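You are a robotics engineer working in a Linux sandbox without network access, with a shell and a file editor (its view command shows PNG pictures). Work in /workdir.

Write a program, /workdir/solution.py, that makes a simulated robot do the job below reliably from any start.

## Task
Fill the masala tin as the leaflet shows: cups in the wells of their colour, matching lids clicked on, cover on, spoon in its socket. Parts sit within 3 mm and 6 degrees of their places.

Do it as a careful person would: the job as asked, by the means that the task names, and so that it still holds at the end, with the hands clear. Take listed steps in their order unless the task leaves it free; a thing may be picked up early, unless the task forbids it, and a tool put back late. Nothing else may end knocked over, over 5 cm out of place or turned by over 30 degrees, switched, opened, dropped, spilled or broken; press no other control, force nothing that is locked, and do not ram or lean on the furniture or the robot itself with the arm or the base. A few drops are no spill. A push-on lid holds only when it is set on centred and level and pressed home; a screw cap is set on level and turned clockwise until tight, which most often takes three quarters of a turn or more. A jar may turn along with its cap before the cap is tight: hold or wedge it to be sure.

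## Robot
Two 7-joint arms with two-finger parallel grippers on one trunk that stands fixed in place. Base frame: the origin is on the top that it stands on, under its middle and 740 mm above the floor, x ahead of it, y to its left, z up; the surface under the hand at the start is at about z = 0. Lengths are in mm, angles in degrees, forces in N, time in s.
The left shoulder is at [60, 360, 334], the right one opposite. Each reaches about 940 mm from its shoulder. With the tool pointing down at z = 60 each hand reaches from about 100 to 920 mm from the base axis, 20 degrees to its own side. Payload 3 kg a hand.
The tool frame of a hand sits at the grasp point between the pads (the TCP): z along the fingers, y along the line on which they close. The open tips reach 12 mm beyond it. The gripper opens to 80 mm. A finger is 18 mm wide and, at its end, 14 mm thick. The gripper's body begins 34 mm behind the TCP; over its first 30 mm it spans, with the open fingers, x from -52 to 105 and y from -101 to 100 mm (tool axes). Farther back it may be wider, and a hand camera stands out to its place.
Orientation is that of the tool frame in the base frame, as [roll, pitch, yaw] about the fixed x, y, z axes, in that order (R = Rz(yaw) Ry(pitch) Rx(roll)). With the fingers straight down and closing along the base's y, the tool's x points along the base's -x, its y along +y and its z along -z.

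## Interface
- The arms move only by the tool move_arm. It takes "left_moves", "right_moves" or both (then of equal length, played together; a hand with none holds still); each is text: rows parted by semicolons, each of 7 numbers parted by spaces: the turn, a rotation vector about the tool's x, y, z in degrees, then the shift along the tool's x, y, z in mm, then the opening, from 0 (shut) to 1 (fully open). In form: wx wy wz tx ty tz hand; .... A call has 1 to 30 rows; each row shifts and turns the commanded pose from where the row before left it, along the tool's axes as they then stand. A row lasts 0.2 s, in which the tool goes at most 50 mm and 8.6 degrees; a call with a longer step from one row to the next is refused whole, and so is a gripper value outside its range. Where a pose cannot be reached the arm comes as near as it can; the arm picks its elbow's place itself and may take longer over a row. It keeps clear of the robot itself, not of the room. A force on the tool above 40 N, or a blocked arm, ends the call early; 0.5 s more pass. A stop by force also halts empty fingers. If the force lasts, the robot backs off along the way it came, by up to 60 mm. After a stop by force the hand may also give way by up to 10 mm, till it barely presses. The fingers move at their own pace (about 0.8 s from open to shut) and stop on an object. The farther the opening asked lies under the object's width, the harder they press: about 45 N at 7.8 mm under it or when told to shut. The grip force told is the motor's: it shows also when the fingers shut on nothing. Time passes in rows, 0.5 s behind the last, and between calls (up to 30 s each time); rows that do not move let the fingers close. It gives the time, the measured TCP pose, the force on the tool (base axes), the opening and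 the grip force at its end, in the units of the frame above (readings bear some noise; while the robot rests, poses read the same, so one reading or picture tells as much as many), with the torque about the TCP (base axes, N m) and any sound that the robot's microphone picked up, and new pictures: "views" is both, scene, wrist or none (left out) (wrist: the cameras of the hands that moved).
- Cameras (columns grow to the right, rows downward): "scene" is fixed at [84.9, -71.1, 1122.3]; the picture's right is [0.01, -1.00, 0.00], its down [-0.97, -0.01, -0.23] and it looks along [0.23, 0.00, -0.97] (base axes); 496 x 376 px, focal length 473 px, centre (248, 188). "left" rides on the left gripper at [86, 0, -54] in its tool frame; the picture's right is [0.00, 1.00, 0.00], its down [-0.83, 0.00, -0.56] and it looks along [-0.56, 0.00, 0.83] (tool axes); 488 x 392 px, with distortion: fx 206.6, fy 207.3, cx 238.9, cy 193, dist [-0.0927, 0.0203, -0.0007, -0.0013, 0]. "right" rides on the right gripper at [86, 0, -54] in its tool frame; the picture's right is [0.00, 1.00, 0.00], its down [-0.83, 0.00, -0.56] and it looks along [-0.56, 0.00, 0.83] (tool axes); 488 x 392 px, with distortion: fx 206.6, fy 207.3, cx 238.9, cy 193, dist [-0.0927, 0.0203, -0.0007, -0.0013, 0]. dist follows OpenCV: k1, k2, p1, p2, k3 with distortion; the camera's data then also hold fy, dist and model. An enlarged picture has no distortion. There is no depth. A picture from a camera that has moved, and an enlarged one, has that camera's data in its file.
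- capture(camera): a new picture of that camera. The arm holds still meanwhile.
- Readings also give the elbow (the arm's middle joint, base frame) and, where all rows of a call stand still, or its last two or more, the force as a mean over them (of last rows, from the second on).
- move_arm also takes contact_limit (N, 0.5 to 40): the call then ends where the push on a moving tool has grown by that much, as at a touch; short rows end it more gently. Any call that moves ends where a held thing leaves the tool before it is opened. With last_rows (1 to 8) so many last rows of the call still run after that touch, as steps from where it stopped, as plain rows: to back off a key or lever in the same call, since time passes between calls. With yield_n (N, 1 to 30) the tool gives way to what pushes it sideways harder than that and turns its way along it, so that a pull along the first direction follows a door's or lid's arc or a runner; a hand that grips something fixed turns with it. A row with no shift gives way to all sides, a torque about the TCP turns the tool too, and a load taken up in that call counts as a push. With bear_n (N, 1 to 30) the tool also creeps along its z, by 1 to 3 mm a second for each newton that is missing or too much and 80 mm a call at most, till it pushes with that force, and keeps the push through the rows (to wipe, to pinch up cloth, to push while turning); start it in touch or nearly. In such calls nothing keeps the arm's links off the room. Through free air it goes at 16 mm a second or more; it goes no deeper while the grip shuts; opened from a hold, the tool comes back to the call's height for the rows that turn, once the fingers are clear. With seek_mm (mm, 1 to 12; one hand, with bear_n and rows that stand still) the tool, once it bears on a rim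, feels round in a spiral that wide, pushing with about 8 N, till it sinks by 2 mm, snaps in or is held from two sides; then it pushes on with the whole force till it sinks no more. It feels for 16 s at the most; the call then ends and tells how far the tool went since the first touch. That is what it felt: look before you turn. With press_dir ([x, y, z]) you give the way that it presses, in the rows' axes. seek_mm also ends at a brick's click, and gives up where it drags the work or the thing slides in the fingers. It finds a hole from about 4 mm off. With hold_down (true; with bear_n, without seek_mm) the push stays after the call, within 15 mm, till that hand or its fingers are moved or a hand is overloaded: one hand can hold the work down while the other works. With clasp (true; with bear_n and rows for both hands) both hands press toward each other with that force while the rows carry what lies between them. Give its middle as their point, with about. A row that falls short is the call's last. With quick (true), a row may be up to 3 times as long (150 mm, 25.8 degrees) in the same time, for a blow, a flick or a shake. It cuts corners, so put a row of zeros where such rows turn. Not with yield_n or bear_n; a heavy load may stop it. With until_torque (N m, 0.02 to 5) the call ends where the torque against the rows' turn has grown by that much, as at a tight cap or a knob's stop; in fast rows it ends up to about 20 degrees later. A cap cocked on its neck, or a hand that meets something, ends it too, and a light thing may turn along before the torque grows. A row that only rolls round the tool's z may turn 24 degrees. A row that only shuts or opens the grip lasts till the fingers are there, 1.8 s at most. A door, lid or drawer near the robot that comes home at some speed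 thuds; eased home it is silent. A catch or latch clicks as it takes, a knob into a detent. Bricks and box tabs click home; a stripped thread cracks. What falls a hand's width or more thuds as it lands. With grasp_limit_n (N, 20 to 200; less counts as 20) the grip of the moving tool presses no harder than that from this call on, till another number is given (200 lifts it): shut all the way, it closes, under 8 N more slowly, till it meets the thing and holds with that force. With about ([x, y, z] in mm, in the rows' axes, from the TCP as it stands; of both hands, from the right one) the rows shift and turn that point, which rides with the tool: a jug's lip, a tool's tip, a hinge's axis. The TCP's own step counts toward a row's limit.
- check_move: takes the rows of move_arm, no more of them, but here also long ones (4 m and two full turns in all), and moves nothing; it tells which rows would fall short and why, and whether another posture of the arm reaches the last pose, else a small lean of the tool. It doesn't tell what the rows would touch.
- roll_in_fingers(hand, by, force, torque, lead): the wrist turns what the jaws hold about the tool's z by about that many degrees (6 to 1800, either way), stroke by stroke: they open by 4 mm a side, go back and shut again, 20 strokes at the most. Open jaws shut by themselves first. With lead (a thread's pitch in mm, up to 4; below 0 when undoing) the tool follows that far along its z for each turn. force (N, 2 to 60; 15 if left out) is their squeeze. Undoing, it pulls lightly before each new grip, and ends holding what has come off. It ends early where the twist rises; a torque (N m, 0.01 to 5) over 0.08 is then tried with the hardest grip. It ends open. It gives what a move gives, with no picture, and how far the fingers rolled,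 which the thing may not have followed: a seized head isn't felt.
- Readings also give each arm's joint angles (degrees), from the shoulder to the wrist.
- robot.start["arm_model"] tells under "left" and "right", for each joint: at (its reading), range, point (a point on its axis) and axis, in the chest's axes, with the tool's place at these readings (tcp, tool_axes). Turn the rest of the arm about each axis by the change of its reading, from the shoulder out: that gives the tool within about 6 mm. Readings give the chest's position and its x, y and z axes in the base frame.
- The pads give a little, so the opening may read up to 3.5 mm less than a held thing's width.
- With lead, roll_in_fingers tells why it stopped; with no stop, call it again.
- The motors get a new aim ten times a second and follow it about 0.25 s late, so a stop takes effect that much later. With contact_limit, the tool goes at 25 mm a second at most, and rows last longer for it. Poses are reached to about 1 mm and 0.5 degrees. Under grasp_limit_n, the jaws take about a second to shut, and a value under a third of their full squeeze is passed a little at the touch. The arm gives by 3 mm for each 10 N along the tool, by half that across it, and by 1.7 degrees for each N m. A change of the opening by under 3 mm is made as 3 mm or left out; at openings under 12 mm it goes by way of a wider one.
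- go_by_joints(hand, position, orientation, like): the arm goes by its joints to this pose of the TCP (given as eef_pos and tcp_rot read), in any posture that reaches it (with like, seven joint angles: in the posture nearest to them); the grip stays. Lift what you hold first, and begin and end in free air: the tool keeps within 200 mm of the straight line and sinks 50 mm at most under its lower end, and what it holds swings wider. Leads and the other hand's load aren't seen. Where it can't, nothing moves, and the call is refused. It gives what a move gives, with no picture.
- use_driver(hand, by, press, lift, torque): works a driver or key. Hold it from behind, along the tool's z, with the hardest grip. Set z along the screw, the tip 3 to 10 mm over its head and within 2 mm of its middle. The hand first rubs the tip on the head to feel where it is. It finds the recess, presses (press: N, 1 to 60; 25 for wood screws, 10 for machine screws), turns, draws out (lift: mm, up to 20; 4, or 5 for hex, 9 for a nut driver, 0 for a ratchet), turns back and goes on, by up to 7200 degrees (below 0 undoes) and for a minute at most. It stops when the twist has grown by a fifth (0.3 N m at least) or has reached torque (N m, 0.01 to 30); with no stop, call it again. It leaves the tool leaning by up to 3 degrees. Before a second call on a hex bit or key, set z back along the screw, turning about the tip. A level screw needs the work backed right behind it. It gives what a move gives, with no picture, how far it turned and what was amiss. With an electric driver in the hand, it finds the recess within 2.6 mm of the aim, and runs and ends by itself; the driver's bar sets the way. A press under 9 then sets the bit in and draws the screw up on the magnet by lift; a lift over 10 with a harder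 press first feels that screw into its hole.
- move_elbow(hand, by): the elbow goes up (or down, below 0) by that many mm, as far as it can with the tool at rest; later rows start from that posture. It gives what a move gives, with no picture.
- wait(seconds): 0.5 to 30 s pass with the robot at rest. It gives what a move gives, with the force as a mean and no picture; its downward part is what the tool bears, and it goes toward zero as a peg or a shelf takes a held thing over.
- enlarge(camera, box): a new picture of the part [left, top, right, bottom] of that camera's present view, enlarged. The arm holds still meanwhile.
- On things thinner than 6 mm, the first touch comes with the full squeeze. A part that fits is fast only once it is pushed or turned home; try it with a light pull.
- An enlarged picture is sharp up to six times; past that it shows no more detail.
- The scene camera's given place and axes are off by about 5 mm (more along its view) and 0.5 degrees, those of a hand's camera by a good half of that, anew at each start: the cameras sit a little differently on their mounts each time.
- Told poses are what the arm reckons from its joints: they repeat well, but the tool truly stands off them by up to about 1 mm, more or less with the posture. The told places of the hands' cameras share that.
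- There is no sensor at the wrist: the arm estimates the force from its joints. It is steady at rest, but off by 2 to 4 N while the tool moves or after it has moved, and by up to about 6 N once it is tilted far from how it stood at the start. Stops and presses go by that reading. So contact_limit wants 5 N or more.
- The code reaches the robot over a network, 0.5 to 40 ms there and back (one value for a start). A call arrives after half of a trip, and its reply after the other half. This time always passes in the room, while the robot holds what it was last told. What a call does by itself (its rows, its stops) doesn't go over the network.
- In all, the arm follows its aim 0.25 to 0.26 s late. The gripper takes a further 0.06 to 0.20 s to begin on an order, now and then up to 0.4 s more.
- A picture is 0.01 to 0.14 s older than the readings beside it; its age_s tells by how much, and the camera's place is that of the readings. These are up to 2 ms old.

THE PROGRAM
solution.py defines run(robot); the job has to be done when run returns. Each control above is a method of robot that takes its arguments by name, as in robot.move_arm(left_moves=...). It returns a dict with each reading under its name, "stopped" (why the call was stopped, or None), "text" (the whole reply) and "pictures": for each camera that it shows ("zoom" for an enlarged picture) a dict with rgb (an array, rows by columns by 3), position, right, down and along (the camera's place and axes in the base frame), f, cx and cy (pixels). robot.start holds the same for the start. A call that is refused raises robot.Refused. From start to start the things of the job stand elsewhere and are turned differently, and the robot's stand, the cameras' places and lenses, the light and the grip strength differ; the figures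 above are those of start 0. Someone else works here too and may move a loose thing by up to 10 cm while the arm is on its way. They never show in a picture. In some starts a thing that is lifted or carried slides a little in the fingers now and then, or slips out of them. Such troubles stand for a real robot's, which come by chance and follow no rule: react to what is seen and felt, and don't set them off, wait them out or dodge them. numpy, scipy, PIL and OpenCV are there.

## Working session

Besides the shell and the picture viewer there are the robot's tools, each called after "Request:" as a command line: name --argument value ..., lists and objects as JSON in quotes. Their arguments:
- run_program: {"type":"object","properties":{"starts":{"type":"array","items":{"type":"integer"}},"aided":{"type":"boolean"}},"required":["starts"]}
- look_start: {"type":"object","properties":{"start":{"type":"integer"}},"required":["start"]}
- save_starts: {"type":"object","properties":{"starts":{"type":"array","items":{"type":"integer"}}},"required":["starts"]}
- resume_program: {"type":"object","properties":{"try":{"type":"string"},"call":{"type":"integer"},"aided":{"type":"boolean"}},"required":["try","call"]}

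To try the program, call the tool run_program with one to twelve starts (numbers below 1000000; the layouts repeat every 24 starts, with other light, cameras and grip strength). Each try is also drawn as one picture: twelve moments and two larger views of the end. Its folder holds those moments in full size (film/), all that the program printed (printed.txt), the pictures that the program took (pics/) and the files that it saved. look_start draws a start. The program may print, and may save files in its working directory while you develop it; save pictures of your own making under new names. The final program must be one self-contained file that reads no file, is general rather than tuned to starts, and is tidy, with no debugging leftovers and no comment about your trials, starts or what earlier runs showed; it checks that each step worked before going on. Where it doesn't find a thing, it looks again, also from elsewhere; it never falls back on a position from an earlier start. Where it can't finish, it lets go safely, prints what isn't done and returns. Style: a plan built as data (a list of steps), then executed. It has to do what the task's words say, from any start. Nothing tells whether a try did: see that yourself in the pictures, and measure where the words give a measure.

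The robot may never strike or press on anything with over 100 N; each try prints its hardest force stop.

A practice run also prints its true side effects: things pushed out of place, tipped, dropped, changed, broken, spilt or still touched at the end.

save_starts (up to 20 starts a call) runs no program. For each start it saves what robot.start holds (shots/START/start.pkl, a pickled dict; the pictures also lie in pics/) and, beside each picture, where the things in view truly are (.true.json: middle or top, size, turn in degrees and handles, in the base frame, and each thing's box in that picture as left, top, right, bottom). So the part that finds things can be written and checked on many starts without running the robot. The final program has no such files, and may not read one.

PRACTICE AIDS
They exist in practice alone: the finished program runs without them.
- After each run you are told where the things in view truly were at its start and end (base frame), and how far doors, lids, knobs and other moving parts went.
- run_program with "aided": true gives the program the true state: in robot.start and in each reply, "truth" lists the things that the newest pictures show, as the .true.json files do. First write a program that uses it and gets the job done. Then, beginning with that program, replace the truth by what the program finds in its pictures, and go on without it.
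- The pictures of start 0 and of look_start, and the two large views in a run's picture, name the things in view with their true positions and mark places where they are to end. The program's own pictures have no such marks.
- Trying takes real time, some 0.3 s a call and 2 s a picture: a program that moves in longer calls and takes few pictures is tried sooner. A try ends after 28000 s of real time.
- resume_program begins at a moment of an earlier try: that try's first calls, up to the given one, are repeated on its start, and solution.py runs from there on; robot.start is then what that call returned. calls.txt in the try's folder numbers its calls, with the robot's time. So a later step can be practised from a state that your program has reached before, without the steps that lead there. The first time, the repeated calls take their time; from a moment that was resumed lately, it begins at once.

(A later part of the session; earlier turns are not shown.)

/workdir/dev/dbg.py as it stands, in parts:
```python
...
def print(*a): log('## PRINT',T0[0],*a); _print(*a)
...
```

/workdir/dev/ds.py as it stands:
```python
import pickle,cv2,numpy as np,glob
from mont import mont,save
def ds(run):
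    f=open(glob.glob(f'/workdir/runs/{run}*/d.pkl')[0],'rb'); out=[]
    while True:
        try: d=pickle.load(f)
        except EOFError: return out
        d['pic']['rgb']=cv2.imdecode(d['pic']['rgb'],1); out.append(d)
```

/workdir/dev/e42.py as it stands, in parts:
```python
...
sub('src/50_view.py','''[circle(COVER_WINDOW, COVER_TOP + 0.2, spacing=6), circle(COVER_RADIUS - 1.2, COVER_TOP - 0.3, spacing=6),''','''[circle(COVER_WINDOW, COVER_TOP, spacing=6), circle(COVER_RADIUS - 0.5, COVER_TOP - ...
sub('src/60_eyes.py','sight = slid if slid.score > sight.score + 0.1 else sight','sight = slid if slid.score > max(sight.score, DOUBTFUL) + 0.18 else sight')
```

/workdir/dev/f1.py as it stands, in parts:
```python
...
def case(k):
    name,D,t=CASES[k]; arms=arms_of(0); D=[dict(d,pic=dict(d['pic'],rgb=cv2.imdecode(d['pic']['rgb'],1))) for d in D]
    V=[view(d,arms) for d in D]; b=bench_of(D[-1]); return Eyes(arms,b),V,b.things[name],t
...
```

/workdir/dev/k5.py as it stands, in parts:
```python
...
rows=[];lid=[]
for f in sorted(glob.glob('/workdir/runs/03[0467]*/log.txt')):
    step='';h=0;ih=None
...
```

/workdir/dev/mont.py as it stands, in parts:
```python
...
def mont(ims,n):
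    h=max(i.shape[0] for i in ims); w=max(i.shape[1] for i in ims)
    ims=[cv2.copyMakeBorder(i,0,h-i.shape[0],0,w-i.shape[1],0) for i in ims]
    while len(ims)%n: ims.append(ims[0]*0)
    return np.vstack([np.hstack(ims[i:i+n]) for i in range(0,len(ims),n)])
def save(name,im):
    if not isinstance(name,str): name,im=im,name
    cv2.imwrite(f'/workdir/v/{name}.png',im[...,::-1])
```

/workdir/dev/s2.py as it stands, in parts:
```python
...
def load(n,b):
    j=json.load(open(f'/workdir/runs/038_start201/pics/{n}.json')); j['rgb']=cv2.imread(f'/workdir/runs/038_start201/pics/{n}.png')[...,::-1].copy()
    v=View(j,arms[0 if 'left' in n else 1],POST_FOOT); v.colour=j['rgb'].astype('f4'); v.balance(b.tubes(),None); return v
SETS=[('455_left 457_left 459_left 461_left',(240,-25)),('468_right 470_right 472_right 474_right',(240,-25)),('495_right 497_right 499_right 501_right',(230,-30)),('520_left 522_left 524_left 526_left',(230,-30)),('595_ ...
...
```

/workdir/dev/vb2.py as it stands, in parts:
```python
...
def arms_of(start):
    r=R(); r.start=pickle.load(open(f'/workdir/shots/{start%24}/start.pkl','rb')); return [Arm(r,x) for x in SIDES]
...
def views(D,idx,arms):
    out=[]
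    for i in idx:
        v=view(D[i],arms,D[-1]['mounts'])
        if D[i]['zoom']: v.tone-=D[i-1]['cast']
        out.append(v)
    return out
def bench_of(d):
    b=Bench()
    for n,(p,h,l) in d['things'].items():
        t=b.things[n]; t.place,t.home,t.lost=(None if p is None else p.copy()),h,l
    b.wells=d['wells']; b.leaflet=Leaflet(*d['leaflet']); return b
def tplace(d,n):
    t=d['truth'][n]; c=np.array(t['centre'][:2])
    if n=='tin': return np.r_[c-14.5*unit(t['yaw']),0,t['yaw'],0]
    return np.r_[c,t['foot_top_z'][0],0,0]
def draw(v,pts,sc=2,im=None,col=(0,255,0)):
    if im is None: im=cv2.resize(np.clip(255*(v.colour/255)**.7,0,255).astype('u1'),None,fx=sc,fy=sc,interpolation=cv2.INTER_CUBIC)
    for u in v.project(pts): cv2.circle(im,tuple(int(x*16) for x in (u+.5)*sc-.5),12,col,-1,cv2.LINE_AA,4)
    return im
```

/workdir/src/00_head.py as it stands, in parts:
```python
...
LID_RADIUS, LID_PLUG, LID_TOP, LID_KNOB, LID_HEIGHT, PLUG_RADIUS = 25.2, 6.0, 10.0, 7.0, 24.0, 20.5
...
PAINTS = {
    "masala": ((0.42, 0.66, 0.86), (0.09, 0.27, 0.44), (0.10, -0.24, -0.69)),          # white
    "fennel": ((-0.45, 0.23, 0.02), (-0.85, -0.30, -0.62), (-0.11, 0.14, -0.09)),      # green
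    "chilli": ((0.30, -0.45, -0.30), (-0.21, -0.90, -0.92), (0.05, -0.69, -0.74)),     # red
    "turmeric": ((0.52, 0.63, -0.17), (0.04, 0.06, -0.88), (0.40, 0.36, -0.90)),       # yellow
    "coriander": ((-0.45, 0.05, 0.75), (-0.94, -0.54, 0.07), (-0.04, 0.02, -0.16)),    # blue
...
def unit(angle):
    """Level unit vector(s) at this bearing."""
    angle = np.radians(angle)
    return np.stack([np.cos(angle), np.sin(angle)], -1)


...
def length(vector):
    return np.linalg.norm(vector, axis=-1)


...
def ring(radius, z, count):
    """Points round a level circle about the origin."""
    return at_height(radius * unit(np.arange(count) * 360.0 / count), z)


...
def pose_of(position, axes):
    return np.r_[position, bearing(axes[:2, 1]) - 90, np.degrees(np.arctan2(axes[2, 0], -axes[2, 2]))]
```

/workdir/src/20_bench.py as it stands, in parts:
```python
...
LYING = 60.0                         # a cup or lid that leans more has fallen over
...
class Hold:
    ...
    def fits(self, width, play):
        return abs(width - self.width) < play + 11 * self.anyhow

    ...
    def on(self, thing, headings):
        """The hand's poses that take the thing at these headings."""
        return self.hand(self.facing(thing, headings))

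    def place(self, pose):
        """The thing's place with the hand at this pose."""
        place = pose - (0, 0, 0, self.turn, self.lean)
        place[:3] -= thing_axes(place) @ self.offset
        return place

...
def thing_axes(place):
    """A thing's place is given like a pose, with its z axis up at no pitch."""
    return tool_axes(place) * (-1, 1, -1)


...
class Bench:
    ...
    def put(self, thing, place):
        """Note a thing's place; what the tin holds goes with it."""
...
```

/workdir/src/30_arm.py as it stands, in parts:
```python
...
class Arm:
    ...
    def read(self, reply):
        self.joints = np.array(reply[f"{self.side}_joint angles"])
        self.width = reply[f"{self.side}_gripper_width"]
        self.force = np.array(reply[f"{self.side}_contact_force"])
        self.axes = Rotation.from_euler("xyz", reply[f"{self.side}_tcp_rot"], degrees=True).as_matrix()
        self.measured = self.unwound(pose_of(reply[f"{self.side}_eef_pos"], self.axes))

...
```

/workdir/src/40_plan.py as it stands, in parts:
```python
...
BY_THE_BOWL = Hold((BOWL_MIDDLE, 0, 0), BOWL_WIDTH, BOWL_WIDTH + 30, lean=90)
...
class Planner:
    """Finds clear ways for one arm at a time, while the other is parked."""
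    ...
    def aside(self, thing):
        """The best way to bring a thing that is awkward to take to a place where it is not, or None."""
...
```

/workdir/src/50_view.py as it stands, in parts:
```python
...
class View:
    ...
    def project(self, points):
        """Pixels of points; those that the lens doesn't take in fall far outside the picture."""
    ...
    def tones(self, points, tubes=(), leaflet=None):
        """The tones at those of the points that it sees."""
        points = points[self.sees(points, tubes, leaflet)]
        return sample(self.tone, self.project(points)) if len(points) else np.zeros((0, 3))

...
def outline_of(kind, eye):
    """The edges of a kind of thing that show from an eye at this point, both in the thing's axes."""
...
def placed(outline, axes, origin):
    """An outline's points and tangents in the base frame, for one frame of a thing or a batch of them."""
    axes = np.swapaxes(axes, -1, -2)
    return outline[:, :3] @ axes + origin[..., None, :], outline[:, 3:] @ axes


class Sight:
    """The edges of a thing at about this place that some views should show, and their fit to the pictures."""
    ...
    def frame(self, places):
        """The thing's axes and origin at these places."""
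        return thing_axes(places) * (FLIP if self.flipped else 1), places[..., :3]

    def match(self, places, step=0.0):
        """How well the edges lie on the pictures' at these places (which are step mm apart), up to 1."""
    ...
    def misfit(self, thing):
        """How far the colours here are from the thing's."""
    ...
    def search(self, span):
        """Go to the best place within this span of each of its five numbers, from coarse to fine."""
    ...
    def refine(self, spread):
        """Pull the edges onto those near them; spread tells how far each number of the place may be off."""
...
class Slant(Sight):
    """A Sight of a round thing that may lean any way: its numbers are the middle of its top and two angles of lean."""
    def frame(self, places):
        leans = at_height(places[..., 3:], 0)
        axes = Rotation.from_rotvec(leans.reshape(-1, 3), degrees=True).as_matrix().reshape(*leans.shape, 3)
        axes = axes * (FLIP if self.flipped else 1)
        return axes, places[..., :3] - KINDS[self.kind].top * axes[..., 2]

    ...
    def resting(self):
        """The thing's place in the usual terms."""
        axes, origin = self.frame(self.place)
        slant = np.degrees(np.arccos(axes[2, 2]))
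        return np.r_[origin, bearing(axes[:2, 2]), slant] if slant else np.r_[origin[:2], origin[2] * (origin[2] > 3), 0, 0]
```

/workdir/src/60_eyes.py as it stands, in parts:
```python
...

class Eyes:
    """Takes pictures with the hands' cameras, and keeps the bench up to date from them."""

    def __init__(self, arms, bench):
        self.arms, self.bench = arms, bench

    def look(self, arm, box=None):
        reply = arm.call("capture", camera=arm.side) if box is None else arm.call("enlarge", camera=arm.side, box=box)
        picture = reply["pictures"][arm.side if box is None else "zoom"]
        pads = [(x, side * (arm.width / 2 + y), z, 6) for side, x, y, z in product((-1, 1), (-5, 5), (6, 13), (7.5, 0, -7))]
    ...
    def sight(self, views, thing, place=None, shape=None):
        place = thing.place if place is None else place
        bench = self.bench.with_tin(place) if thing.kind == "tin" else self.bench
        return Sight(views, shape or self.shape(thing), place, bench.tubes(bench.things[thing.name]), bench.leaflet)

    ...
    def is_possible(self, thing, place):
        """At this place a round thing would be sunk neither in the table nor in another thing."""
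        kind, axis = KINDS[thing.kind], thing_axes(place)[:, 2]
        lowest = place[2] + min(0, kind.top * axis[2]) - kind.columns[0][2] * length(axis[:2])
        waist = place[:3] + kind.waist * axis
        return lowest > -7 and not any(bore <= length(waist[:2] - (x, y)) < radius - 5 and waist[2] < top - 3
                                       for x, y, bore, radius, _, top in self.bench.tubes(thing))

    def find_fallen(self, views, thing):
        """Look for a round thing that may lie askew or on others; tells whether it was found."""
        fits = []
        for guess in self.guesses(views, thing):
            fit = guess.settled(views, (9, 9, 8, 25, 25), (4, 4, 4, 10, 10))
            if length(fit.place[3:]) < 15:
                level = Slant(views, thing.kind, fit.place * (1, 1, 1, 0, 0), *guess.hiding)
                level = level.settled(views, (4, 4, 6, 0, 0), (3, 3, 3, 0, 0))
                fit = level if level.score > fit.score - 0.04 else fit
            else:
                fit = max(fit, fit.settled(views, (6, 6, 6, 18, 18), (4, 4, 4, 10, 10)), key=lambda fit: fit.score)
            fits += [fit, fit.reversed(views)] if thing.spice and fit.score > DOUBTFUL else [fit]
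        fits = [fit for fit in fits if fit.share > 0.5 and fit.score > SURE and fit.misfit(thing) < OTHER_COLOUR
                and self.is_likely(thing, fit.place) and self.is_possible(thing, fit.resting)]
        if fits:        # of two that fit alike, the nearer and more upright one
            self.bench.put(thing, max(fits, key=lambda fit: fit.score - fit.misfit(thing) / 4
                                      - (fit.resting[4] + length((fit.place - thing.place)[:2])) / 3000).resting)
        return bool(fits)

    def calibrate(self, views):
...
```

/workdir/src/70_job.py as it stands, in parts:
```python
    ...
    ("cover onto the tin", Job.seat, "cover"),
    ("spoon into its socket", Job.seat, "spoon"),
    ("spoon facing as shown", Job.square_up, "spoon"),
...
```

```bash
cd /workdir; cat dev/f1.py; grep -c "## fallen" runs/*/log.txt | grep -v ":0" | tr '\n' ' ' | sed 's/runs\///g; s/\/log.txt//g; s/_start/_/g' | cut -c1-3000; echo; grep -h "## fallen" runs/039*/log.txt runs/037*/log.txt | cut -c1-220; nproc; cat dev/drop.py dev/drop2.py | head -50
```

```text
from vb2 import *
CASES=pickle.load(open('/workdir/dev/fall.pkl','rb'))
LAST=[]; _r=Sight.refine
def refine(s,a): LAST.append(s); return _r(s,a)
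Sight.refine=refine
def case(k):
    name,D,t=CASES[k]; arms=arms_of(0); D=[dict(d,pic=dict(d['pic'],rgb=cv2.imdecode(d['pic']['rgb'],1))) for d in D]
    V=[view(d,arms) for d in D]; b=bench_of(D[-1]); return Eyes(arms,b),V,b.things[name],t
if __name__=='__main__':
  for k in [k for k in CASES if any(a in k for a in sys.argv[1:])] if sys.argv[1][0]!='%' else list(CASES)[int(sys.argv[1][1:])::2]:
    E,V,th,t=case(k); t0=time.time(); LAST.clear(); r=E.find_fallen(V,th)
    c=th.place[:3]+thing_axes(th.place)[:,2]*{'cup':21,'lid':12,'cover':43}[th.kind]; e=c-t['centre']; bad=not r or length(e)>6 or abs(th.place[4]-t["tilt"])>10
    print('BAD' if bad else 'ok ',k,th.name,r,f'{time.time()-t0:.0f}s',e,round(th.place[4]),'true',t['centre'],t['tilt'],sorted([(round(f.score,2),round(float(f.misfit(th)),2),int(length(f.place[3:])),int(length(f.frame(f.place)[1]+f.frame(f.place)[0][:,2]*{'cup':21,'lid':12,'cover':43}[th.kind]-t['centre']))) for f in LAST],key=lambda x:x[1]/3-x[0])[:(4 if bad else 0)],flush=True)
026_27:11 026_28:3 026_31:8 026_32:17 026_34:7 026_36:5 026_37:6 026_38:2 027_27:3 027_28:5 027_34:15 027_36:7 027_38:10 027_40:11 028_27:6 028_28:6 028_34:20 028_36:5 028_38:11 028_40:10 029_27:5 029_28:2 029_34:2 029_36:3 029_38:1 029_40:1 030_41:1 030_43:2 030_44:1 030_45:1 030_46:1 030_47:1 033_45:1 034_27:3 034_28:10 034_34:32 034_36:22 034_38:11 034_40:15 036_123:1 036_124:1 036_126:1 036_131:1 037_158:2 037_159:1 037_161:1 037_163:2 037_165:1 037_166:1 039_201:2 

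## fallen masala cup True 4 31s [523.0,1.7,0.0,0.0,0.0] true ([523.0, 2.0, 21.0], [0.0, 42.0], 0, True)
## fallen chilli cup True 4 44s [491.0,147.0,-0.0,0.0,0.0] true ([491.0, 148.0, 21.0], [0.0, 42.0], 0, True)
## fallen cumin cup True 3 36s [295.8,271.2,8.5,-91.3,21.3] true ([297.0, 256.0, 35.0], [14.0, 56.0], 0, True)
## fallen cumin cup True 5 53s [296.0,256.0,9.8,0.0,0.0] true ([297.0, 256.0, 35.0], [14.0, 56.0], 0, True)
## fallen coriander lid True 4 19s [339.4,109.4,-0.0,0.0,0.0] true ([337.0, 150.0, 12.0], [0.0, 24.0], 0, False)
## fallen masala lid True 4 22s [421.9,299.9,-0.0,0.0,0.0] true ([423.0, 299.0, 12.0], [0.0, 24.0], 0, True)
## fallen masala cup True 4 36s [490.8,326.2,0.0,0.0,0.0] true ([490.0, 325.0, 21.0], [0.0, 42.0], 0, True)
## fallen chilli lid True 2 13s [169.9,190.6,-0.0,0.0,0.0] true ([170.0, 191.0, 12.0], [0.0, 24.0], 0, True)
## fallen turmeric lid True 4 22s [419.1,302.2,-0.0,0.0,0.0] true ([419.0, 303.0, 12.0], [0.0, 24.0], 0, True)
## fallen coriander cup True 4 40s [393.1,-7.5,-0.0,0.0,0.0] true ([394.0, -7.0, 21.0], [0.0, 42.0], 0, True)
2

# ==== practice only: let things fall on purpose
DONE=set(); RNG=[]; P_DROP={'cup':.6,'lid':.6,'cover':.7,'spoon':0}
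_slide=Arm.slide
def slide(self,*way,**k):
    t=self.held
    if t is not None and len(way)==2 and not k and t.name not in DONE and length(way[-1][:2]-JOB[0].bench.tin.place[:2])<140:
        if not RNG: RNG.append(np.random.default_rng(int(abs(self.robot.start['left_eef_pos'][0]*1000+self.robot.start['pictures']['scene']['position'][0]*977))))
        rng=RNG[0]; DONE.add(t.name)
        if rng.random()<P_DROP[t.kind]:
            rows,poses=self.rows(way,ROW_SHIFT,ROW_TURN)
            d=length(poses[:,:2]-poses[-1,:2]); i=int(np.abs(d-rng.uniform(15,200)).argmin())
            rows=rows[:i+1]+[' '.join(r.split()[:6]+[f'{(self.width+14)/80:.3f}']) for r in (rows[i+1:]+['0 0 0 0 0 0 0']*2)[:2]]
            for f in range(0,len(rows),30): self.call('move_arm',**{f'{self.side}_moves':';'.join(rows[f:f+30])})
            self.take_stock(); self.opening=1; self.fingers(0); log('## DROP',t.name,poses[i],'d',d[i]); self.check_grip()
    return _slide(self,*way,**k)
Arm.slide=slide

# ==== practice only: let the cover and the spoon fall, and misplace the tin in the program's mind
DONE=set(); RNG=[]
def rng(robot):
    if not RNG: RNG.append(np.random.default_rng(int(abs(robot.start['left_eef_pos'][0]*1000+robot.start['pictures']['scene']['position'][0]*977))))
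    return RNG[0]
_slide=Arm.slide
def slide(self,*way,**k):
    t=self.held
    if t is not None and not k and t.name not in DONE and ((t.kind=='cover' and len(way)==2) or (t.kind=='spoon' and len(way)==3 and rng(self.robot).random()<.6)):
        DONE.add(t.name); rows,poses=self.rows(way,ROW_SHIFT,ROW_TURN); i=int(rng(self.robot).uniform(.2,1)*len(rows))
        rows=rows[:i+1]+[' '.join(r.split()[:6]+[f'{(self.width+20)/80:.3f}']) for r in (rows[i+1:]+['0 0 0 0 0 0 0']*2)[:2]]
        for f in range(0,len(rows),30): self.call('move_arm',**{f'{self.side}_moves':';'.join(rows[f:f+30])})
        self.take_stock(); self.opening=1; self.fingers(0); log('## DROP',t.name,poses[i]); self.check_grip()
    return _slide(self,*way,**k)
Arm.slide=slide
_fetch=Job.fetch
def fetch(self,thing):
    r=rng(self.arms[0].robot); late=r.random()<.5
    def fake():
        if 'tin'+thing.name not in DONE and r.random()<(.3 if thing.kind in('cover','spoon') else .12):
            d=np.r_[r.uniform(15,90)*unit(r.uniform(0,360)),0,r.uniform(-12,12),0]; self.bench.put(self.bench.tin,self.bench.tin.place+d); log('## FAKE TIN',d)
        DONE.add('tin'+thing.name)
    fake(); return _fetch(self,thing)
Job.fetch=fetch
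```

```bash
cd /workdir; cat > dev/s3.py <<'E'
from vb2 import *
import re,os,ast
C={}
for log in sorted(glob.glob('/workdir/runs/0[23]*_start*/log.txt')):
    L=open(log).read().split('\n')
    if not any(l.startswith('## fallen') and ' lid ' in l[:30] for l in L) or not os.path.exists(log.replace('log.txt','d.pkl')): continue
    f=open(log.replace('log.txt','d.pkl'),'rb'); D=[]
    while True:
        try: D.append(pickle.load(f))
        except EOFError: break
    n=-1
    for l in L:
        if l.strip().startswith('pic '): n=int(l.split()[1])
        m=re.match(r'## fallen (\w+ lid) (\w+) (\d+) ',l)
        if m:
            name,k=m[1],int(m[3]); d=D[n-k+1:n+1]; t=d[-1]['truth'].get(name)
            if t and any(name in x['seen'] for x in d): C[f"{log.split('/')[-2]}_{n}"]=(name,d,t)
pickle.dump(C,open('/workdir/dev/fall_lids.pkl','wb'))
print(len(C))
for k,(n,d,t) in C.items():
    if t['tilt']>8: print(k,n,t['centre'],t['tilt'],end=' | ')
E
dev/py s3.py
```

```text
58
026_start32_247 masala lid [331.0, -172.0, 58.0] 14 | 027_start34_130 chilli lid [347.0, -168.0, 57.0] 10 | 027_start34_134 chilli lid [347.0, -168.0, 57.0] 10 | 027_start34_163 masala lid [368.0, -192.0, 56.0] 16 | 027_start40_132 turmeric lid [511.0, 73.0, 13.0] 144 | 027_start40_136 turmeric lid [511.0, 73.0, 13.0] 144 | 027_start40_143 turmeric lid [514.0, 81.0, 13.0] 143 | 027_start40_150 turmeric lid [517.0, 99.0, 13.0] 143 | 028_start34_217 turmeric lid [474.0, -54.0, 13.0] 144 | 028_start34_221 turmeric lid [474.0, -54.0, 13.0] 144 | 028_start40_163 cumin lid [281.0, -87.0, 35.0] 41 | 028_start40_167 cumin lid [281.0, -87.0, 35.0] 41 | 034_start28_136 turmeric lid [428.0, -236.0, 35.0] 39 | 034_start28_140 turmeric lid [428.0, -236.0, 35.0] 39 | 034_start34_219 chilli lid [327.0, -182.0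, 58.0] 13 | 034_start34_223 chilli lid [327.0, -182.0, 58.0] 13 | 034_start36_148 turmeric lid [359.0, 113.0, 58.0] 13 | 034_start36_152 turmeric lid [359.0, 113.0, 58.0] 13 | 034_start36_200 mustard lid [278.0, 94.0, 39.0] 88 | 034_start36_228 mustard lid [278.0, 94.0, 39.0] 88 | 034_start36_256 mustard lid [278.0, 94.0, 39.0] 88 | 034_start36_284 mustard lid [278.0, 94.0, 39.0] 88 | 034_start36_312 mustard lid [278.0, 94.0, 39.0] 88 | 034_start36_340 mustard lid [278.0, 94.0, 39.0] 88 | 034_start36_368 mustard lid [278.0, 94.0, 39.0] 88 | 034_start36_396 mustard lid [278.0, 94.0, 39.0] 88 | 034_start36_424 mustard lid [278.0, 94.0, 39.0] 88 | 
```

```bash
cd /workdir; cat > dev/s4.py <<'E'
import f1
from f1 import *
import s2
f1.CASES=C=pickle.load(open('/workdir/dev/fall_lids.pkl','rb'))
def allfits(E,V,th):
    st=Slant.resting.fget; fits=[]
    Slant.resting=property(lambda s:(fits.append(s),st(s))[1])
    p=th.place.copy(); E.find_fallen(V,th); Slant.resting=property(st); got=th.place; th.place=p
    return got,[f for f in {id(f):f for f in fits}.values() if E.is_possible(th,f.resting)]
def knob(f,th):
    axes,o=f.frame(f.place); T=[v.tones(o+np.vstack([ring(r,LID_HEIGHT,6) for r in (1.5,4)])@axes.T,*f.hiding) for v,_,_ in f.parts if ((v.eye-o)@axes)[2]>40]
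    T=np.vstack(T) if T else []
    return (round(float(length(np.median(T,0)-PAINTS[th.spice][0])),2),np.median(T,0).round(2).tolist()) if len(T) else None
def show(k,E,V,th,tilt):
    got,F=allfits(E,V,th); out=[]
    for over in (False,True):
        G=[f for f in F if (f.resting[4]>LYING)==over]
        if G: f=max(G,key=lambda f:f.score-f.misfit(th)/4); out.append(f'{f.resting[4]:.0f}deg s{f.score:.2f} m{f.misfit(th):.2f} k{knob(f,th)}')
        else: out.append('-')
    print(k,th.spice,'true',tilt,'got',round(got[4]),'|',' | '.join(out),flush=True)
part=int(sys.argv[1]); ks=[k for k in C if C[k][2]['tilt']!=88]
ks=[k for i,k in enumerate(ks) if C[k][2]['tilt']>8 or C[k][0][:5] in('cumin','masal')]
for k in ks[part::2]:
    E,V,th,t=case(k); show(k,E,V,th,t['tilt'])
for names,xy in s2.SETS[part::2]:
    b=bench_of(s2.d); t=b.things['cumin lid']; t.place=np.r_[xy,0,0,0.]; t.lost=True
    show(names[:3],Eyes(s2.arms,b),[s2.load(n,b) for n in names.split()],t,143)
E
(OMP_NUM_THREADS=1 dev/py s4.py 0 > /tmp/a0 2>&1 &  OMP_NUM_THREADS=1 dev/py s4.py 1 > /tmp/a1 2>&1; wait); sort /tmp/a0 /tmp/a1 | cut -c1-200
```

```text
026_start32_247 masala true 14 got 13 | 13deg s0.83 m0.07 k(0.46, [0.14000000059604645, 0.38999998569488525, 0.6200000047683716]) | 169deg s0.56 m0.06 kNone
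027_start34_130 chilli true 10 got 9 | 9deg s0.78 m0.05 k(1.31, [0.20000000298023224, 0.4300000071525574, 0.6600000262260437]) | 172deg s0.47 m0.06 kNone
027_start34_134 chilli true 10 got 9 | 9deg s0.80 m0.20 k(1.17, [0.11999999731779099, 0.3499999940395355, 0.5400000214576721]) | -
027_start34_163 masala true 16 got 14 | 14deg s0.80 m0.08 k(0.49, [0.1599999964237213, 0.3799999952316284, 0.5600000023841858]) | 145deg s0.57 m0.01 kNone
027_start40_132 turmeric true 144 got 146 | 35deg s0.72 m0.08 k(0.12, [0.5699999928474426, 0.6600000262260437, -0.27000001072883606]) | 146deg s0.79 m0.08 kNone
027_start40_136 turmeric true 144 got 151 | 35deg s0.70 m0.20 k(0.45, [0.27000001072883606, 0.3100000023841858, -0.3799999952316284]) | 151deg s0.79 m0.17 kNone
027_start40_143 turmeric true 143 got 150 | 35deg s0.71 m0.22 k(0.44, [0.3199999928474426, 0.3700000047683716, -0.4699999988079071]) | 150deg s0.80 m0.18 kNone
027_start40_150 turmeric true 143 got 145 | 35deg s0.74 m0.16 k(0.29, [0.41999998688697815, 0.49000000953674316, -0.4099999964237213]) | 145deg s0.81 m0.14 kNone
028_start34_217 turmeric true 144 got 146 | 36deg s0.66 m0.19 k(0.32, [0.3199999928474426, 0.38999998569488525, -0.2199999988079071]) | 146deg s0.69 m0.11 kNone
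028_start34_221 turmeric true 144 got 146 | 35deg s0.70 m0.19 k(0.62, [0.1899999976158142, 0.25, -0.5199999809265137]) | 146deg s0.78 m0.19 kNone
028_start40_163 cumin true 41 got 39 | 39deg s0.75 m0.14 k(1.19, [0.029999999329447746, 0.25, 0.41999998688697815]) | 149deg s0.46 m0.09 kNone
028_start40_167 cumin true 41 got 36 | 36deg s0.60 m0.11 k(1.21, [0.05000000074505806, 0.25999999046325684, 0.41999998688697815]) | -
034_start28_136 turmeric true 39 got 38 | 38deg s0.78 m0.30 k(0.88, [0.019999999552965164, 0.23999999463558197, 0.4399999976158142]) | -
034_start28_140 turmeric true 39 got 36 | 36deg s0.72 m0.28 k(0.88, [0.1899999976158142, 0.4099999964237213, 0.6200000047683716]) | -
034_start34_219 chilli true 13 got 13 | 13deg s0.79 m0.12 k(1.26, [0.1899999976158142, 0.41999998688697815, 0.6100000143051147]) | 168deg s0.48 m0.14 kNone
034_start34_223 chilli true 13 got 13 | 13deg s0.81 m0.16 k(1.18, [0.15000000596046448, 0.36000001430511475, 0.550000011920929]) | 172deg s0.53 m0.17 kNone
034_start36_148 turmeric true 13 got 12 | 12deg s0.87 m0.21 k(0.92, [-0.03999999910593033, 0.20000000298023224, 0.4099999964237213]) | 163deg s0.54 m0.21 kNone
034_start36_152 turmeric true 13 got 13 | 13deg s0.88 m0.18 k(0.87, [0.07999999821186066, 0.3199999928474426, 0.5199999809265137]) | 166deg s0.56 m0.18 kNone
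034_start36_187 cumin true 0 got 0 | 0deg s0.74 m0.12 k(1.19, [0.019999999552965164, 0.25, 0.4399999976158142]) | 175deg s0.51 m0.12 kNone
034_start40_192 cumin true 0 got 0 | - | -
036_start123_102 masala true 0 got 0 | 0deg s0.85 m0.10 k(0.52, [0.14000000059604645, 0.3499999940395355, 0.550000011920929]) | 180deg s0.58 m0.09 kNone
036_start124_109 cumin true 0 got 0 | 0deg s0.75 m0.04 k(1.74, [0.3100000023841858, 0.5600000023841858, 0.7900000214576721]) | 167deg s0.51 m0.03 kNone
037_start161_100 masala true 0 got 0 | 0deg s0.84 m0.10 k(0.55, [0.12999999523162842, 0.33000001311302185, 0.5199999809265137]) | 179deg s0.60 m0.10 kNone
455 cumin true 143 got 143 | 36deg s0.52 m0.11 k(0.2, [-0.47999998927116394, -0.36000001430511475, -0.25999999046325684]) | 143deg s0.58 m0.09 kNone
468 cumin true 143 got 143 | 35deg s0.57 m0.11 k(0.09, [-0.699999988079071, -0.5, -0.3199999928474426]) | 143deg s0.64 m0.09 kNone
495 cumin true 143 got 36 | 36deg s0.65 m0.12 k(0.15, [-0.7099999785423279, -0.5199999809265137, -0.3700000047683716]) | 143deg s0.67 m0.11 kNone
520 cumin true 143 got 36 | 36deg s0.71 m0.12 k(0.21, [-0.7900000214576721, -0.5600000023841858, -0.3799999952316284]) | 143deg s0.74 m0.09 kNone
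595 cumin true 143 got 36 | 36deg s0.72 m0.11 k(0.25, [-0.7599999904632568, -0.6100000143051147, -0.4099999964237213]) | 143deg s0.73 m0.10 kNone
650 cumin true 143 got 37 | 37deg s0.70 m0.12 k(0.3, [-0.8399999737739563, -0.6100000143051147, -0.41999998688697815]) | 143deg s0.73 m0.11 kNone
```

```bash
cd /workdir; python3 - <<'E'
p='src/60_eyes.py'; s=open(p).read()
a='''        if fits:        # of two that fit alike, the nearer and more upright one
            self.bench.put(thing, max(fits, key=lambda fit: fit.score - fit.misfit(thing) / 4
                                      - (fit.resting[4] + length((fit.place - thing.place)[:2])) / 3000).resting)
        return bool(fits)
'''
b='''        if fits:
            self.bench.put(thing, max(fits, key=lambda fit: credit(fit, thing)).resting)
        return bool(fits)
'''
assert s.count(a)==1; s=s.replace(a,b)
a='''class Eyes:
'''
b='''def credit(fit, thing):
    """Of two fits that are alike, the nearer and more upright one is likelier; but an upright lid fits far better, by its knob."""
    slant, away = fit.resting[4], length((fit.place - thing.place)[:2])
    return fit.score - fit.misfit(thing) / 4 - (slant + away) / 3000 + 0.14 * (thing.kind == "lid" and slant > LYING)


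class Eyes:
'''
assert s.count(a)==1; open(p,'w').write(s.replace(a,b))
E
cat dev/roll.py; cat > dev/s5.py <<'E'
from s2 import *
for n in ('481_left','486_left','508_left','513_left'):
    j=json.load(open(f'/workdir/runs/038_start201/pics/{n}.json')); r,dn,al=(np.array(j[k]) for k in('right','down','along'))
    z=.83*al-.56*dn; x=np.cross(r,z); A=np.array([x,r,z]).T; print(n,pose_of(np.array(j['position'])-A@(86,0,-54),A))
b=bench_of(d); t=b.things['cumin lid']; b.put(t,np.array([235,7.7,23.7,-125.7,142.8]))
for a,j in zip(arms,d['joints']): a.joints=j
P=Planner(arms,b); tr=P.aside(t); print(tr.arm.side,tr.hold,tr.heading,tr.hold.on(t,[tr.heading]),tr.way)
print(b.things['mustard lid'].place)
E
dev/py s5.py; sed -n '431,448p' runs/038_start201/calls.txt | tr '\n' ';'
```

```text
# ==== practice only: seat the spoon turned, and look at it
PLAN[3:17]=[]
_stand=Job.stand_in
def stand_in(self,arm,goal):
    r=np.random.default_rng(int(abs(self.arms[0].robot.start['left_eef_pos'][0]*1000))); a=r.choice([0,6,-6,10,-10,16,-16])
    goal=goal+(0,0,0,a,0); arm.slide(np.r_[arm.pose[:3],goal[3:]]); log('## turned by',a)
    ok=_stand(self,arm,goal); self.last=arm; return ok
Job.stand_in=stand_in
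FAIL=[]
_aim=Job.aim
def aim(self,arm):
    if arm.held.kind=='spoon' and not FAIL and int(abs(self.arms[0].robot.start['left_eef_pos'][0]*1000))%200<100: FAIL.append(1); raise Trouble('test of put-away')
    return _aim(self,arm)
Job.aim=aim
481_left [232.5   3.1 103.5 -50.5  -0.3]
486_left [232.    3.6  49.2 -51.   -0.2]
508_left [275.8  28.9 103.9  27.4  34.8]
513_left [252.8  16.8  53.7  26.8  34.5]
left Hold(offset=(0, 0, 10), width=53, opening=69, turn=0.0, lean=0.0, anyhow=True) -50.7 [[232.2   3.8  19.3 -50.7   0. ]] [[232.2   3.8  86.  -50.7   0. ]
 [321.1  10.9  86.  -70.3   0. ]
 [410.   18.   86.  -90.    0. ]
 [410.   18.   10.  -90.    0. ]]
[284.7 -16.2   0.    0.    0. ]
431 665.4 s go_by_joints;432 665.4 s capture;433 665.5 s enlarge;434 665.8 s check_move;435 666.5 s move_arm;436 669.2 s move_arm;437 669.3 s capture;438 671.1 s move_arm;439 672.2 s move_arm;440 673.4 s move_arm;441 674.9 s move_arm;442 677.4 s go_by_joints;443 679.1 s go_by_joints;444 681.5 s go_by_joints;445 683.2 s go_by_joints;446 683.2 s capture;447 686.2 s go_by_joints;448 686.2 s capture;
```

```bash
cd /workdir; cat > dev/s6.py <<'E'
from vb2 import *
import os,re
C=[]
for log in sorted(glob.glob('/workdir/runs/03[0-9]_start*/log.txt')):
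    if not os.path.exists(log.replace('log.txt','d.pkl')): continue
    f=open(log.replace('log.txt','d.pkl'),'rb'); D=[]
    while True:
        try: D.append(pickle.load(f))
        except EOFError: break
    for i,d in enumerate(D[:-1]):
        if d['held']=='spoon' and d['hold'][2]>60 and not d['zoom'] and D[i+1]['zoom'] and abs(d['pose'][4])<20 and d['tag'].startswith('spoon into'):
            C.append((log.split('/')[-2]+f'_{i}',[d,D[i+1]],D[-1]['mounts']))
pickle.dump(C,open('/workdir/dev/aims.pkl','wb')); print(len(C))
print(C[0][1][0]['truth']['spoon'])
E
dev/py s6.py; cat > dev/s7.py <<'E'
from vb2 import *
C=pickle.load(open('/workdir/dev/aims.pkl','rb')); arms=arms_of(0)
for k,D,m in C:
    D=[dict(d,pic=dict(d['pic'],rgb=cv2.imdecode(d['pic']['rgb'],1)),mounts=m) for d in D]
    V=views(D,[0,1],arms); d=D[0]; hold=replace(BY_THE_BOWL,offset=d['hold'][0],turn=d['hold'][1],lean=d['hold'][2]); t=d['truth']['spoon']
    b=bench_of(d); e=Eyes(arms,b); true=tplace(d,'tin')
    s=e.sight(V,b.tin).search((8,8,0,4,0)).refine((5,5,0,4,0)); so=e.sight(V,b.tin,s.place,shape='socket').refine((2,2,0,0,0))
    u=unit(true[3]); se=(so.place[:2]+132*unit(so.place[3])-true[:2]-132*u)@u
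    def fit(turn): return max((Sight(V,'spoon',replace(hold,lean=hold.lean+turn).place(d['pose']),flipped=f).search((3,3,0,0,0)).refine((2.5,2.5,.7,0,.7)) for f in (False,True)),key=lambda s:s.score-.04*s.flipped)
    T=np.arange(-8,9); F=[fit(x) for x in T]; S=np.array([f.score for f in F])
    def rep(f):
        c=f.place[:3]+thing_axes(f.place)@(12.5,0,0); return f"{f.place[4]+90:5.1f}deg err {(c[:2]-t['centre'][:2])@u-se:4.1f} s{f.score:.2f}"
    print(k[:3],k[9:].ljust(8),'true',t['tilt'],'| now',rep(F[8]),'| free',T[S.argmax()],rep(F[S.argmax()]),flush=True)
E
dev/py s7.py
```

```text
78
{'name': 'spice spoon', 'centre': [370.0, -34.0, 150.0], 'size': [12.0, 23.0, 105.0], 'yaw': -88.0, 'tilt': 0, 'foot_top_z': [98.0, 203.0]}
030 41_133   true 0 | now  -0.4deg err -1.0 s0.55 | free 8  -8.2deg err  2.6 s0.61
030 42_126   true 1 | now  -0.4deg err  0.1 s0.61 | free 7  -6.9deg err  3.5 s0.70
030 42_128   true 4 | now   0.1deg err -0.5 s0.45 | free 8  -8.0deg err  4.3 s0.52
030 42_130   true 7 | now   0.2deg err -1.0 s0.44 | free 5  -4.8deg err  4.2 s0.50
030 42_139   true 0 | now  -0.6deg err  0.1 s0.64 | free 8  -8.0deg err  2.9 s0.72
030 43_143   true 0 | now  -0.3deg err  1.0 s0.75 | free 4  -3.8deg err  2.1 s0.78
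030 44_127   true 0 | now  -0.4deg err -0.4 s0.73 | free 5  -5.0deg err  1.4 s0.78
030 45_128   true 1 | now  -0.5deg err  1.3 s0.63 | free 6  -6.2deg err  1.3 s0.70
030 46_130   true 0 | now  -0.3deg err  0.1 s0.57 | free 7  -7.3deg err  2.8 s0.70
030 47_132   true 1 | now   0.0deg err -1.3 s0.56 | free 8  -7.9deg err  2.8 s0.67
030 50_124   true 1 | now  -0.4deg err -1.9 s0.51 | free 7  -7.3deg err  2.4 s0.64
031 41_38    true 0 | now  -0.3deg err  0.5 s0.55 | free 8  -7.9deg err  4.1 s0.58
031 41_40    true 1 | now  -0.3deg err  2.4 s0.59 | free 2  -2.6deg err  4.6 s0.69
031 41_42    true 1 | now  -0.3deg err  2.3 s0.54 | free 5  -4.7deg err  3.7 s0.66
031 42_33    true 1 | now   0.1deg err  2.4 s0.65 | free 7  -6.6deg err  4.9 s0.72
031 42_35    true 1 | now  -0.4deg err  5.4 s0.74 | free 3  -3.8deg err  5.8 s0.82
031 42_37    true 2 | now  -0.2deg err  5.0 s0.70 | free 5  -4.7deg err  6.3 s0.76
031 46_27    true 0 | now  -0.1deg err -0.7 s0.51 | free 8  -8.0deg err  1.3 s0.69
031 46_29    true 0 | now  -0.6deg err -0.1 s0.64 | free 2  -3.6deg err  2.0 s0.77
031 46_31    true 5 | now  -0.4deg err  2.5 s0.65 | free 4  -4.9deg err  4.6 s0.72
031 46_33    true 8 | now   0.3deg err  3.1 s0.50 | free 8  -7.8deg err  7.2 s0.55
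031 46_35    true 8 | now   0.3deg err  6.7 s0.45 | free 5  -4.5deg err  6.7 s0.50
031 46_37    true 10 | now   0.2deg err 10.6 s0.59 | free 0   0.2deg err 10.6 s0.59
031 46_39    true 13 | now   0.6deg err 11.9 s0.64 | free 1  -0.3deg err 12.4 s0.65
031 46_41    true 14 | now   0.0deg err 12.3 s0.55 | free -4   4.2deg err  9.9 s0.59
031 47_37    true 0 | now  -0.0deg err -1.0 s0.52 | free 8  -8.1deg err  3.3 s0.63
031 47_39    true 1 | now  -0.5deg err  0.4 s0.57 | free 4  -4.7deg err  2.8 s0.69
031 47_41    true 2 | now  -0.4deg err  0.9 s0.54 | free 6  -6.1deg err  4.1 s0.68
031 47_43    true 3 | now   0.2deg err  0.9 s0.36 | free 0   0.2deg err  0.9 s0.36
031 47_45    true 4 | now   0.2deg err  2.4 s0.31 | free 2  -2.1deg err  7.1 s0.37
031 47_47    true 3 | now   0.6deg err  3.1 s0.34 | free 6  -5.9deg err  5.8 s0.45
031 47_49    true 1 | now   0.6deg err  2.6 s0.55 | free 8  -7.7deg err  6.6 s0.62
031 47_51    true 1 | now  -0.2deg err  2.7 s0.54 | free 4  -4.4deg err  5.8 s0.69
031 47_53    true 1 | now  -0.2deg err  2.4 s0.52 | free 6  -6.3deg err  5.2 s0.71
031 50_28    true 1 | now  -0.3deg err -3.0 s0.50 | free 8  -8.2deg err  0.8 s0.63
031 50_30    true 1 | now  -0.2deg err  1.7 s0.46 | free 4  -5.0deg err  2.7 s0.65
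031 50_32    true 2 | now  -0.5deg err -0.2 s0.47 | free 7  -7.6deg err  3.5 s0.68
032 41_38    true 1 | now   0.4deg err  1.2 s0.53 | free 8  -7.7deg err  4.7 s0.62
032 42_33    true 1 | now  -0.0deg err  0.8 s0.59 | free 5  -4.9deg err  3.9 s0.69
032 43_30    true 1 | now   0.1deg err  0.5 s0.68 | free 8  -7.6deg err  3.8 s0.74
032 44_27    true 1 | now  -0.5deg err -0.1 s0.76 | free 4  -4.1deg err  1.3 s0.78
032 46_40    true 1 | now  -0.0deg err -0.2 s0.58 | free 7  -6.9deg err  3.3 s0.69
032 47_43    true 1 | now   0.2deg err -1.1 s0.49 | free 8  -7.8deg err  3.1 s0.62
032 50_31    true 1 | now  -0.4deg err  0.3 s0.55 | free 8  -8.1deg err  3.9 s0.66
033 41_38    true 3 | now  -0.0deg err  1.7 s0.34 | free 8  -8.1deg err  3.5 s0.40
033 44_27    true 1 | now  -0.2deg err -0.1 s0.70 | free 5  -4.9deg err  1.7 s0.77
033 45_46    true 1 | now  -0.3deg err  0.1 s0.70 | free 8  -7.6deg err  2.6 s0.78
033 46_27    true 1 | now  -0.5deg err  0.6 s0.58 | free 7  -7.4deg err  3.3 s0.71
033 47_43    true 1 | now  -0.2deg err -1.4 s0.51 | free 8  -8.0deg err  2.5 s0.60
033 50_67    true 1 | now  -0.3deg err -0.8 s0.54 | free 8  -8.2deg err  3.8 s0.66
034 40_231   true 1 | now  -0.5deg err  3.6 s0.58 | free 4  -3.8deg err  4.6 s0.60
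036 121_140  true 1 | now   0.1deg err  0.7 s0.81 | free -1   0.4deg err  0.9 s0.81
036 123_146  true 1 | now  -0.5deg err  1.7 s0.62 | free 8  -7.8deg err  3.8 s0.72
036 124_135  true 1 | now  -0.3deg err  1.3 s0.56 | free 8  -7.6deg err  4.7 s0.67
036 126_141  true 1 | now  -0.3deg err  1.5 s0.61 | free 4  -3.7deg err  2.4 s0.62
036 130_129  true 0 | now  -0.3deg err  0.2 s0.60 | free 8  -7.7deg err  3.2 s0.68
036 131_133  true 3 | now   0.0deg err  3.8 s0.56 | free 7  -7.6deg err  7.8 s0.69
037 156_135  true 0 | now  -0.5deg err  4.1 s0.80 | free 0  -0.5deg err  4.1 s0.80
037 157_123  true 0 | now  -0.6deg err -1.0 s0.67 | free 5  -5.0deg err  0.7 s0.77
037 158_154  true 0 | now   0.1deg err  1.2 s0.69 | free 8  -7.4deg err  4.4 s0.73
037 159_133  true 0 | now  -0.5deg err -0.0 s0.74 | free 6  -5.8deg err  1.8 s0.80
037 160_136  true 0 | now  -0.3deg err  4.0 s0.60 | free 8  -7.7deg err  7.2 s0.71
037 161_141  true 0 | now  -0.7deg err  0.7 s0.64 | free 7  -7.0deg err  3.0 s0.75
037 162_126  true 1 | now  -0.3deg err  0.2 s0.51 | free 8  -8.2deg err  4.0 s0.59
037 163_144  true 1 | now  -0.4deg err  0.8 s0.59 | free 7  -6.8deg err  1.3 s0.72
037 164_117  true 1 | now  -0.4deg err  0.7 s0.66 | free 8  -7.8deg err  4.1 s0.73
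037 165_143  true 1 | now  -0.2deg err  1.3 s0.73 | free 7  -7.1deg err  3.8 s0.75
037 166_130  true 1 | now  -0.3deg err  0.2 s0.59 | free 6  -6.3deg err  2.9 s0.71
037 167_126  true 0 | now   0.1deg err  1.1 s0.56 | free 8  -7.8deg err  4.9 s0.68
039 193_137  true 1 | now  -0.5deg err  1.9 s0.61 | free 8  -7.4deg err  3.6 s0.67
039 193_139  true 4 | now   0.1deg err  3.3 s0.61 | free 3  -2.6deg err  5.5 s0.65
039 193_141  true 6 | now   0.3deg err  6.5 s0.61 | free 2  -1.5deg err  6.6 s0.62
039 193_156  true 1 | now  -0.0deg err  1.7 s0.59 | free 8  -7.5deg err  4.5 s0.68
039 193_158  true 3 | now  -0.1deg err  3.2 s0.62 | free 6  -5.1deg err  4.6 s0.68
039 193_160  true 6 | now  -0.1deg err  5.9 s0.59 | free 1  -0.8deg err  5.4 s0.60
039 193_175  true 1 | now  -0.0deg err  1.3 s0.60 | free 8  -7.3deg err  4.2 s0.68
039 197_141  true 1 | now  -0.7deg err  0.7 s0.68 | free 8  -7.6deg err  3.3 s0.74
039 201_140  true 0 | now  -0.4deg err  0.4 s0.62 | free 8  -7.8deg err  3.1 s0.71
```

```bash
cd /workdir; cat > dev/s8.py <<'E'
from vb2 import *
C={k[:3]+k[9:]:(D,m) for k,D,m in pickle.load(open('/workdir/dev/aims.pkl','rb'))}; arms=arms_of(0); ims=[]
for k in sys.argv[1:]:
    D,m=C[k]; D=[dict(d,pic=dict(d['pic'],rgb=cv2.imdecode(d['pic']['rgb'],1)),mounts=m) for d in D]
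    V=views(D,[0,1],arms); d=D[0]; hold=replace(BY_THE_BOWL,offset=d['hold'][0],turn=d['hold'][1],lean=d['hold'][2])
    s=max((Sight(V,'spoon',hold.place(d['pose']),flipped=f).search((3,3,0,0,0)).refine((2.5,2.5,.7,0,.7)) for f in (False,True)),key=lambda s:s.score-.04*s.flipped)
    v=V[1]; a,o=s.frame(s.place); P=placed(outline_of('spoon',(v.eye-o)@a),a,o)[0]; sc=2.4
    im=draw(v,P,sc=sc); c=int(v.project(o)[0]*sc); y=int(v.project(o+a@(-40,0,0))[1]*sc)
    ims.append(im[max(0,y-150):y+600,c-130:c+130])
save('m',mont(ims,6))
E
dev/py s8.py 036121_140 037156_135 037159_133 039193_137 039193_141 03043_143
```

```text
(no output)
```

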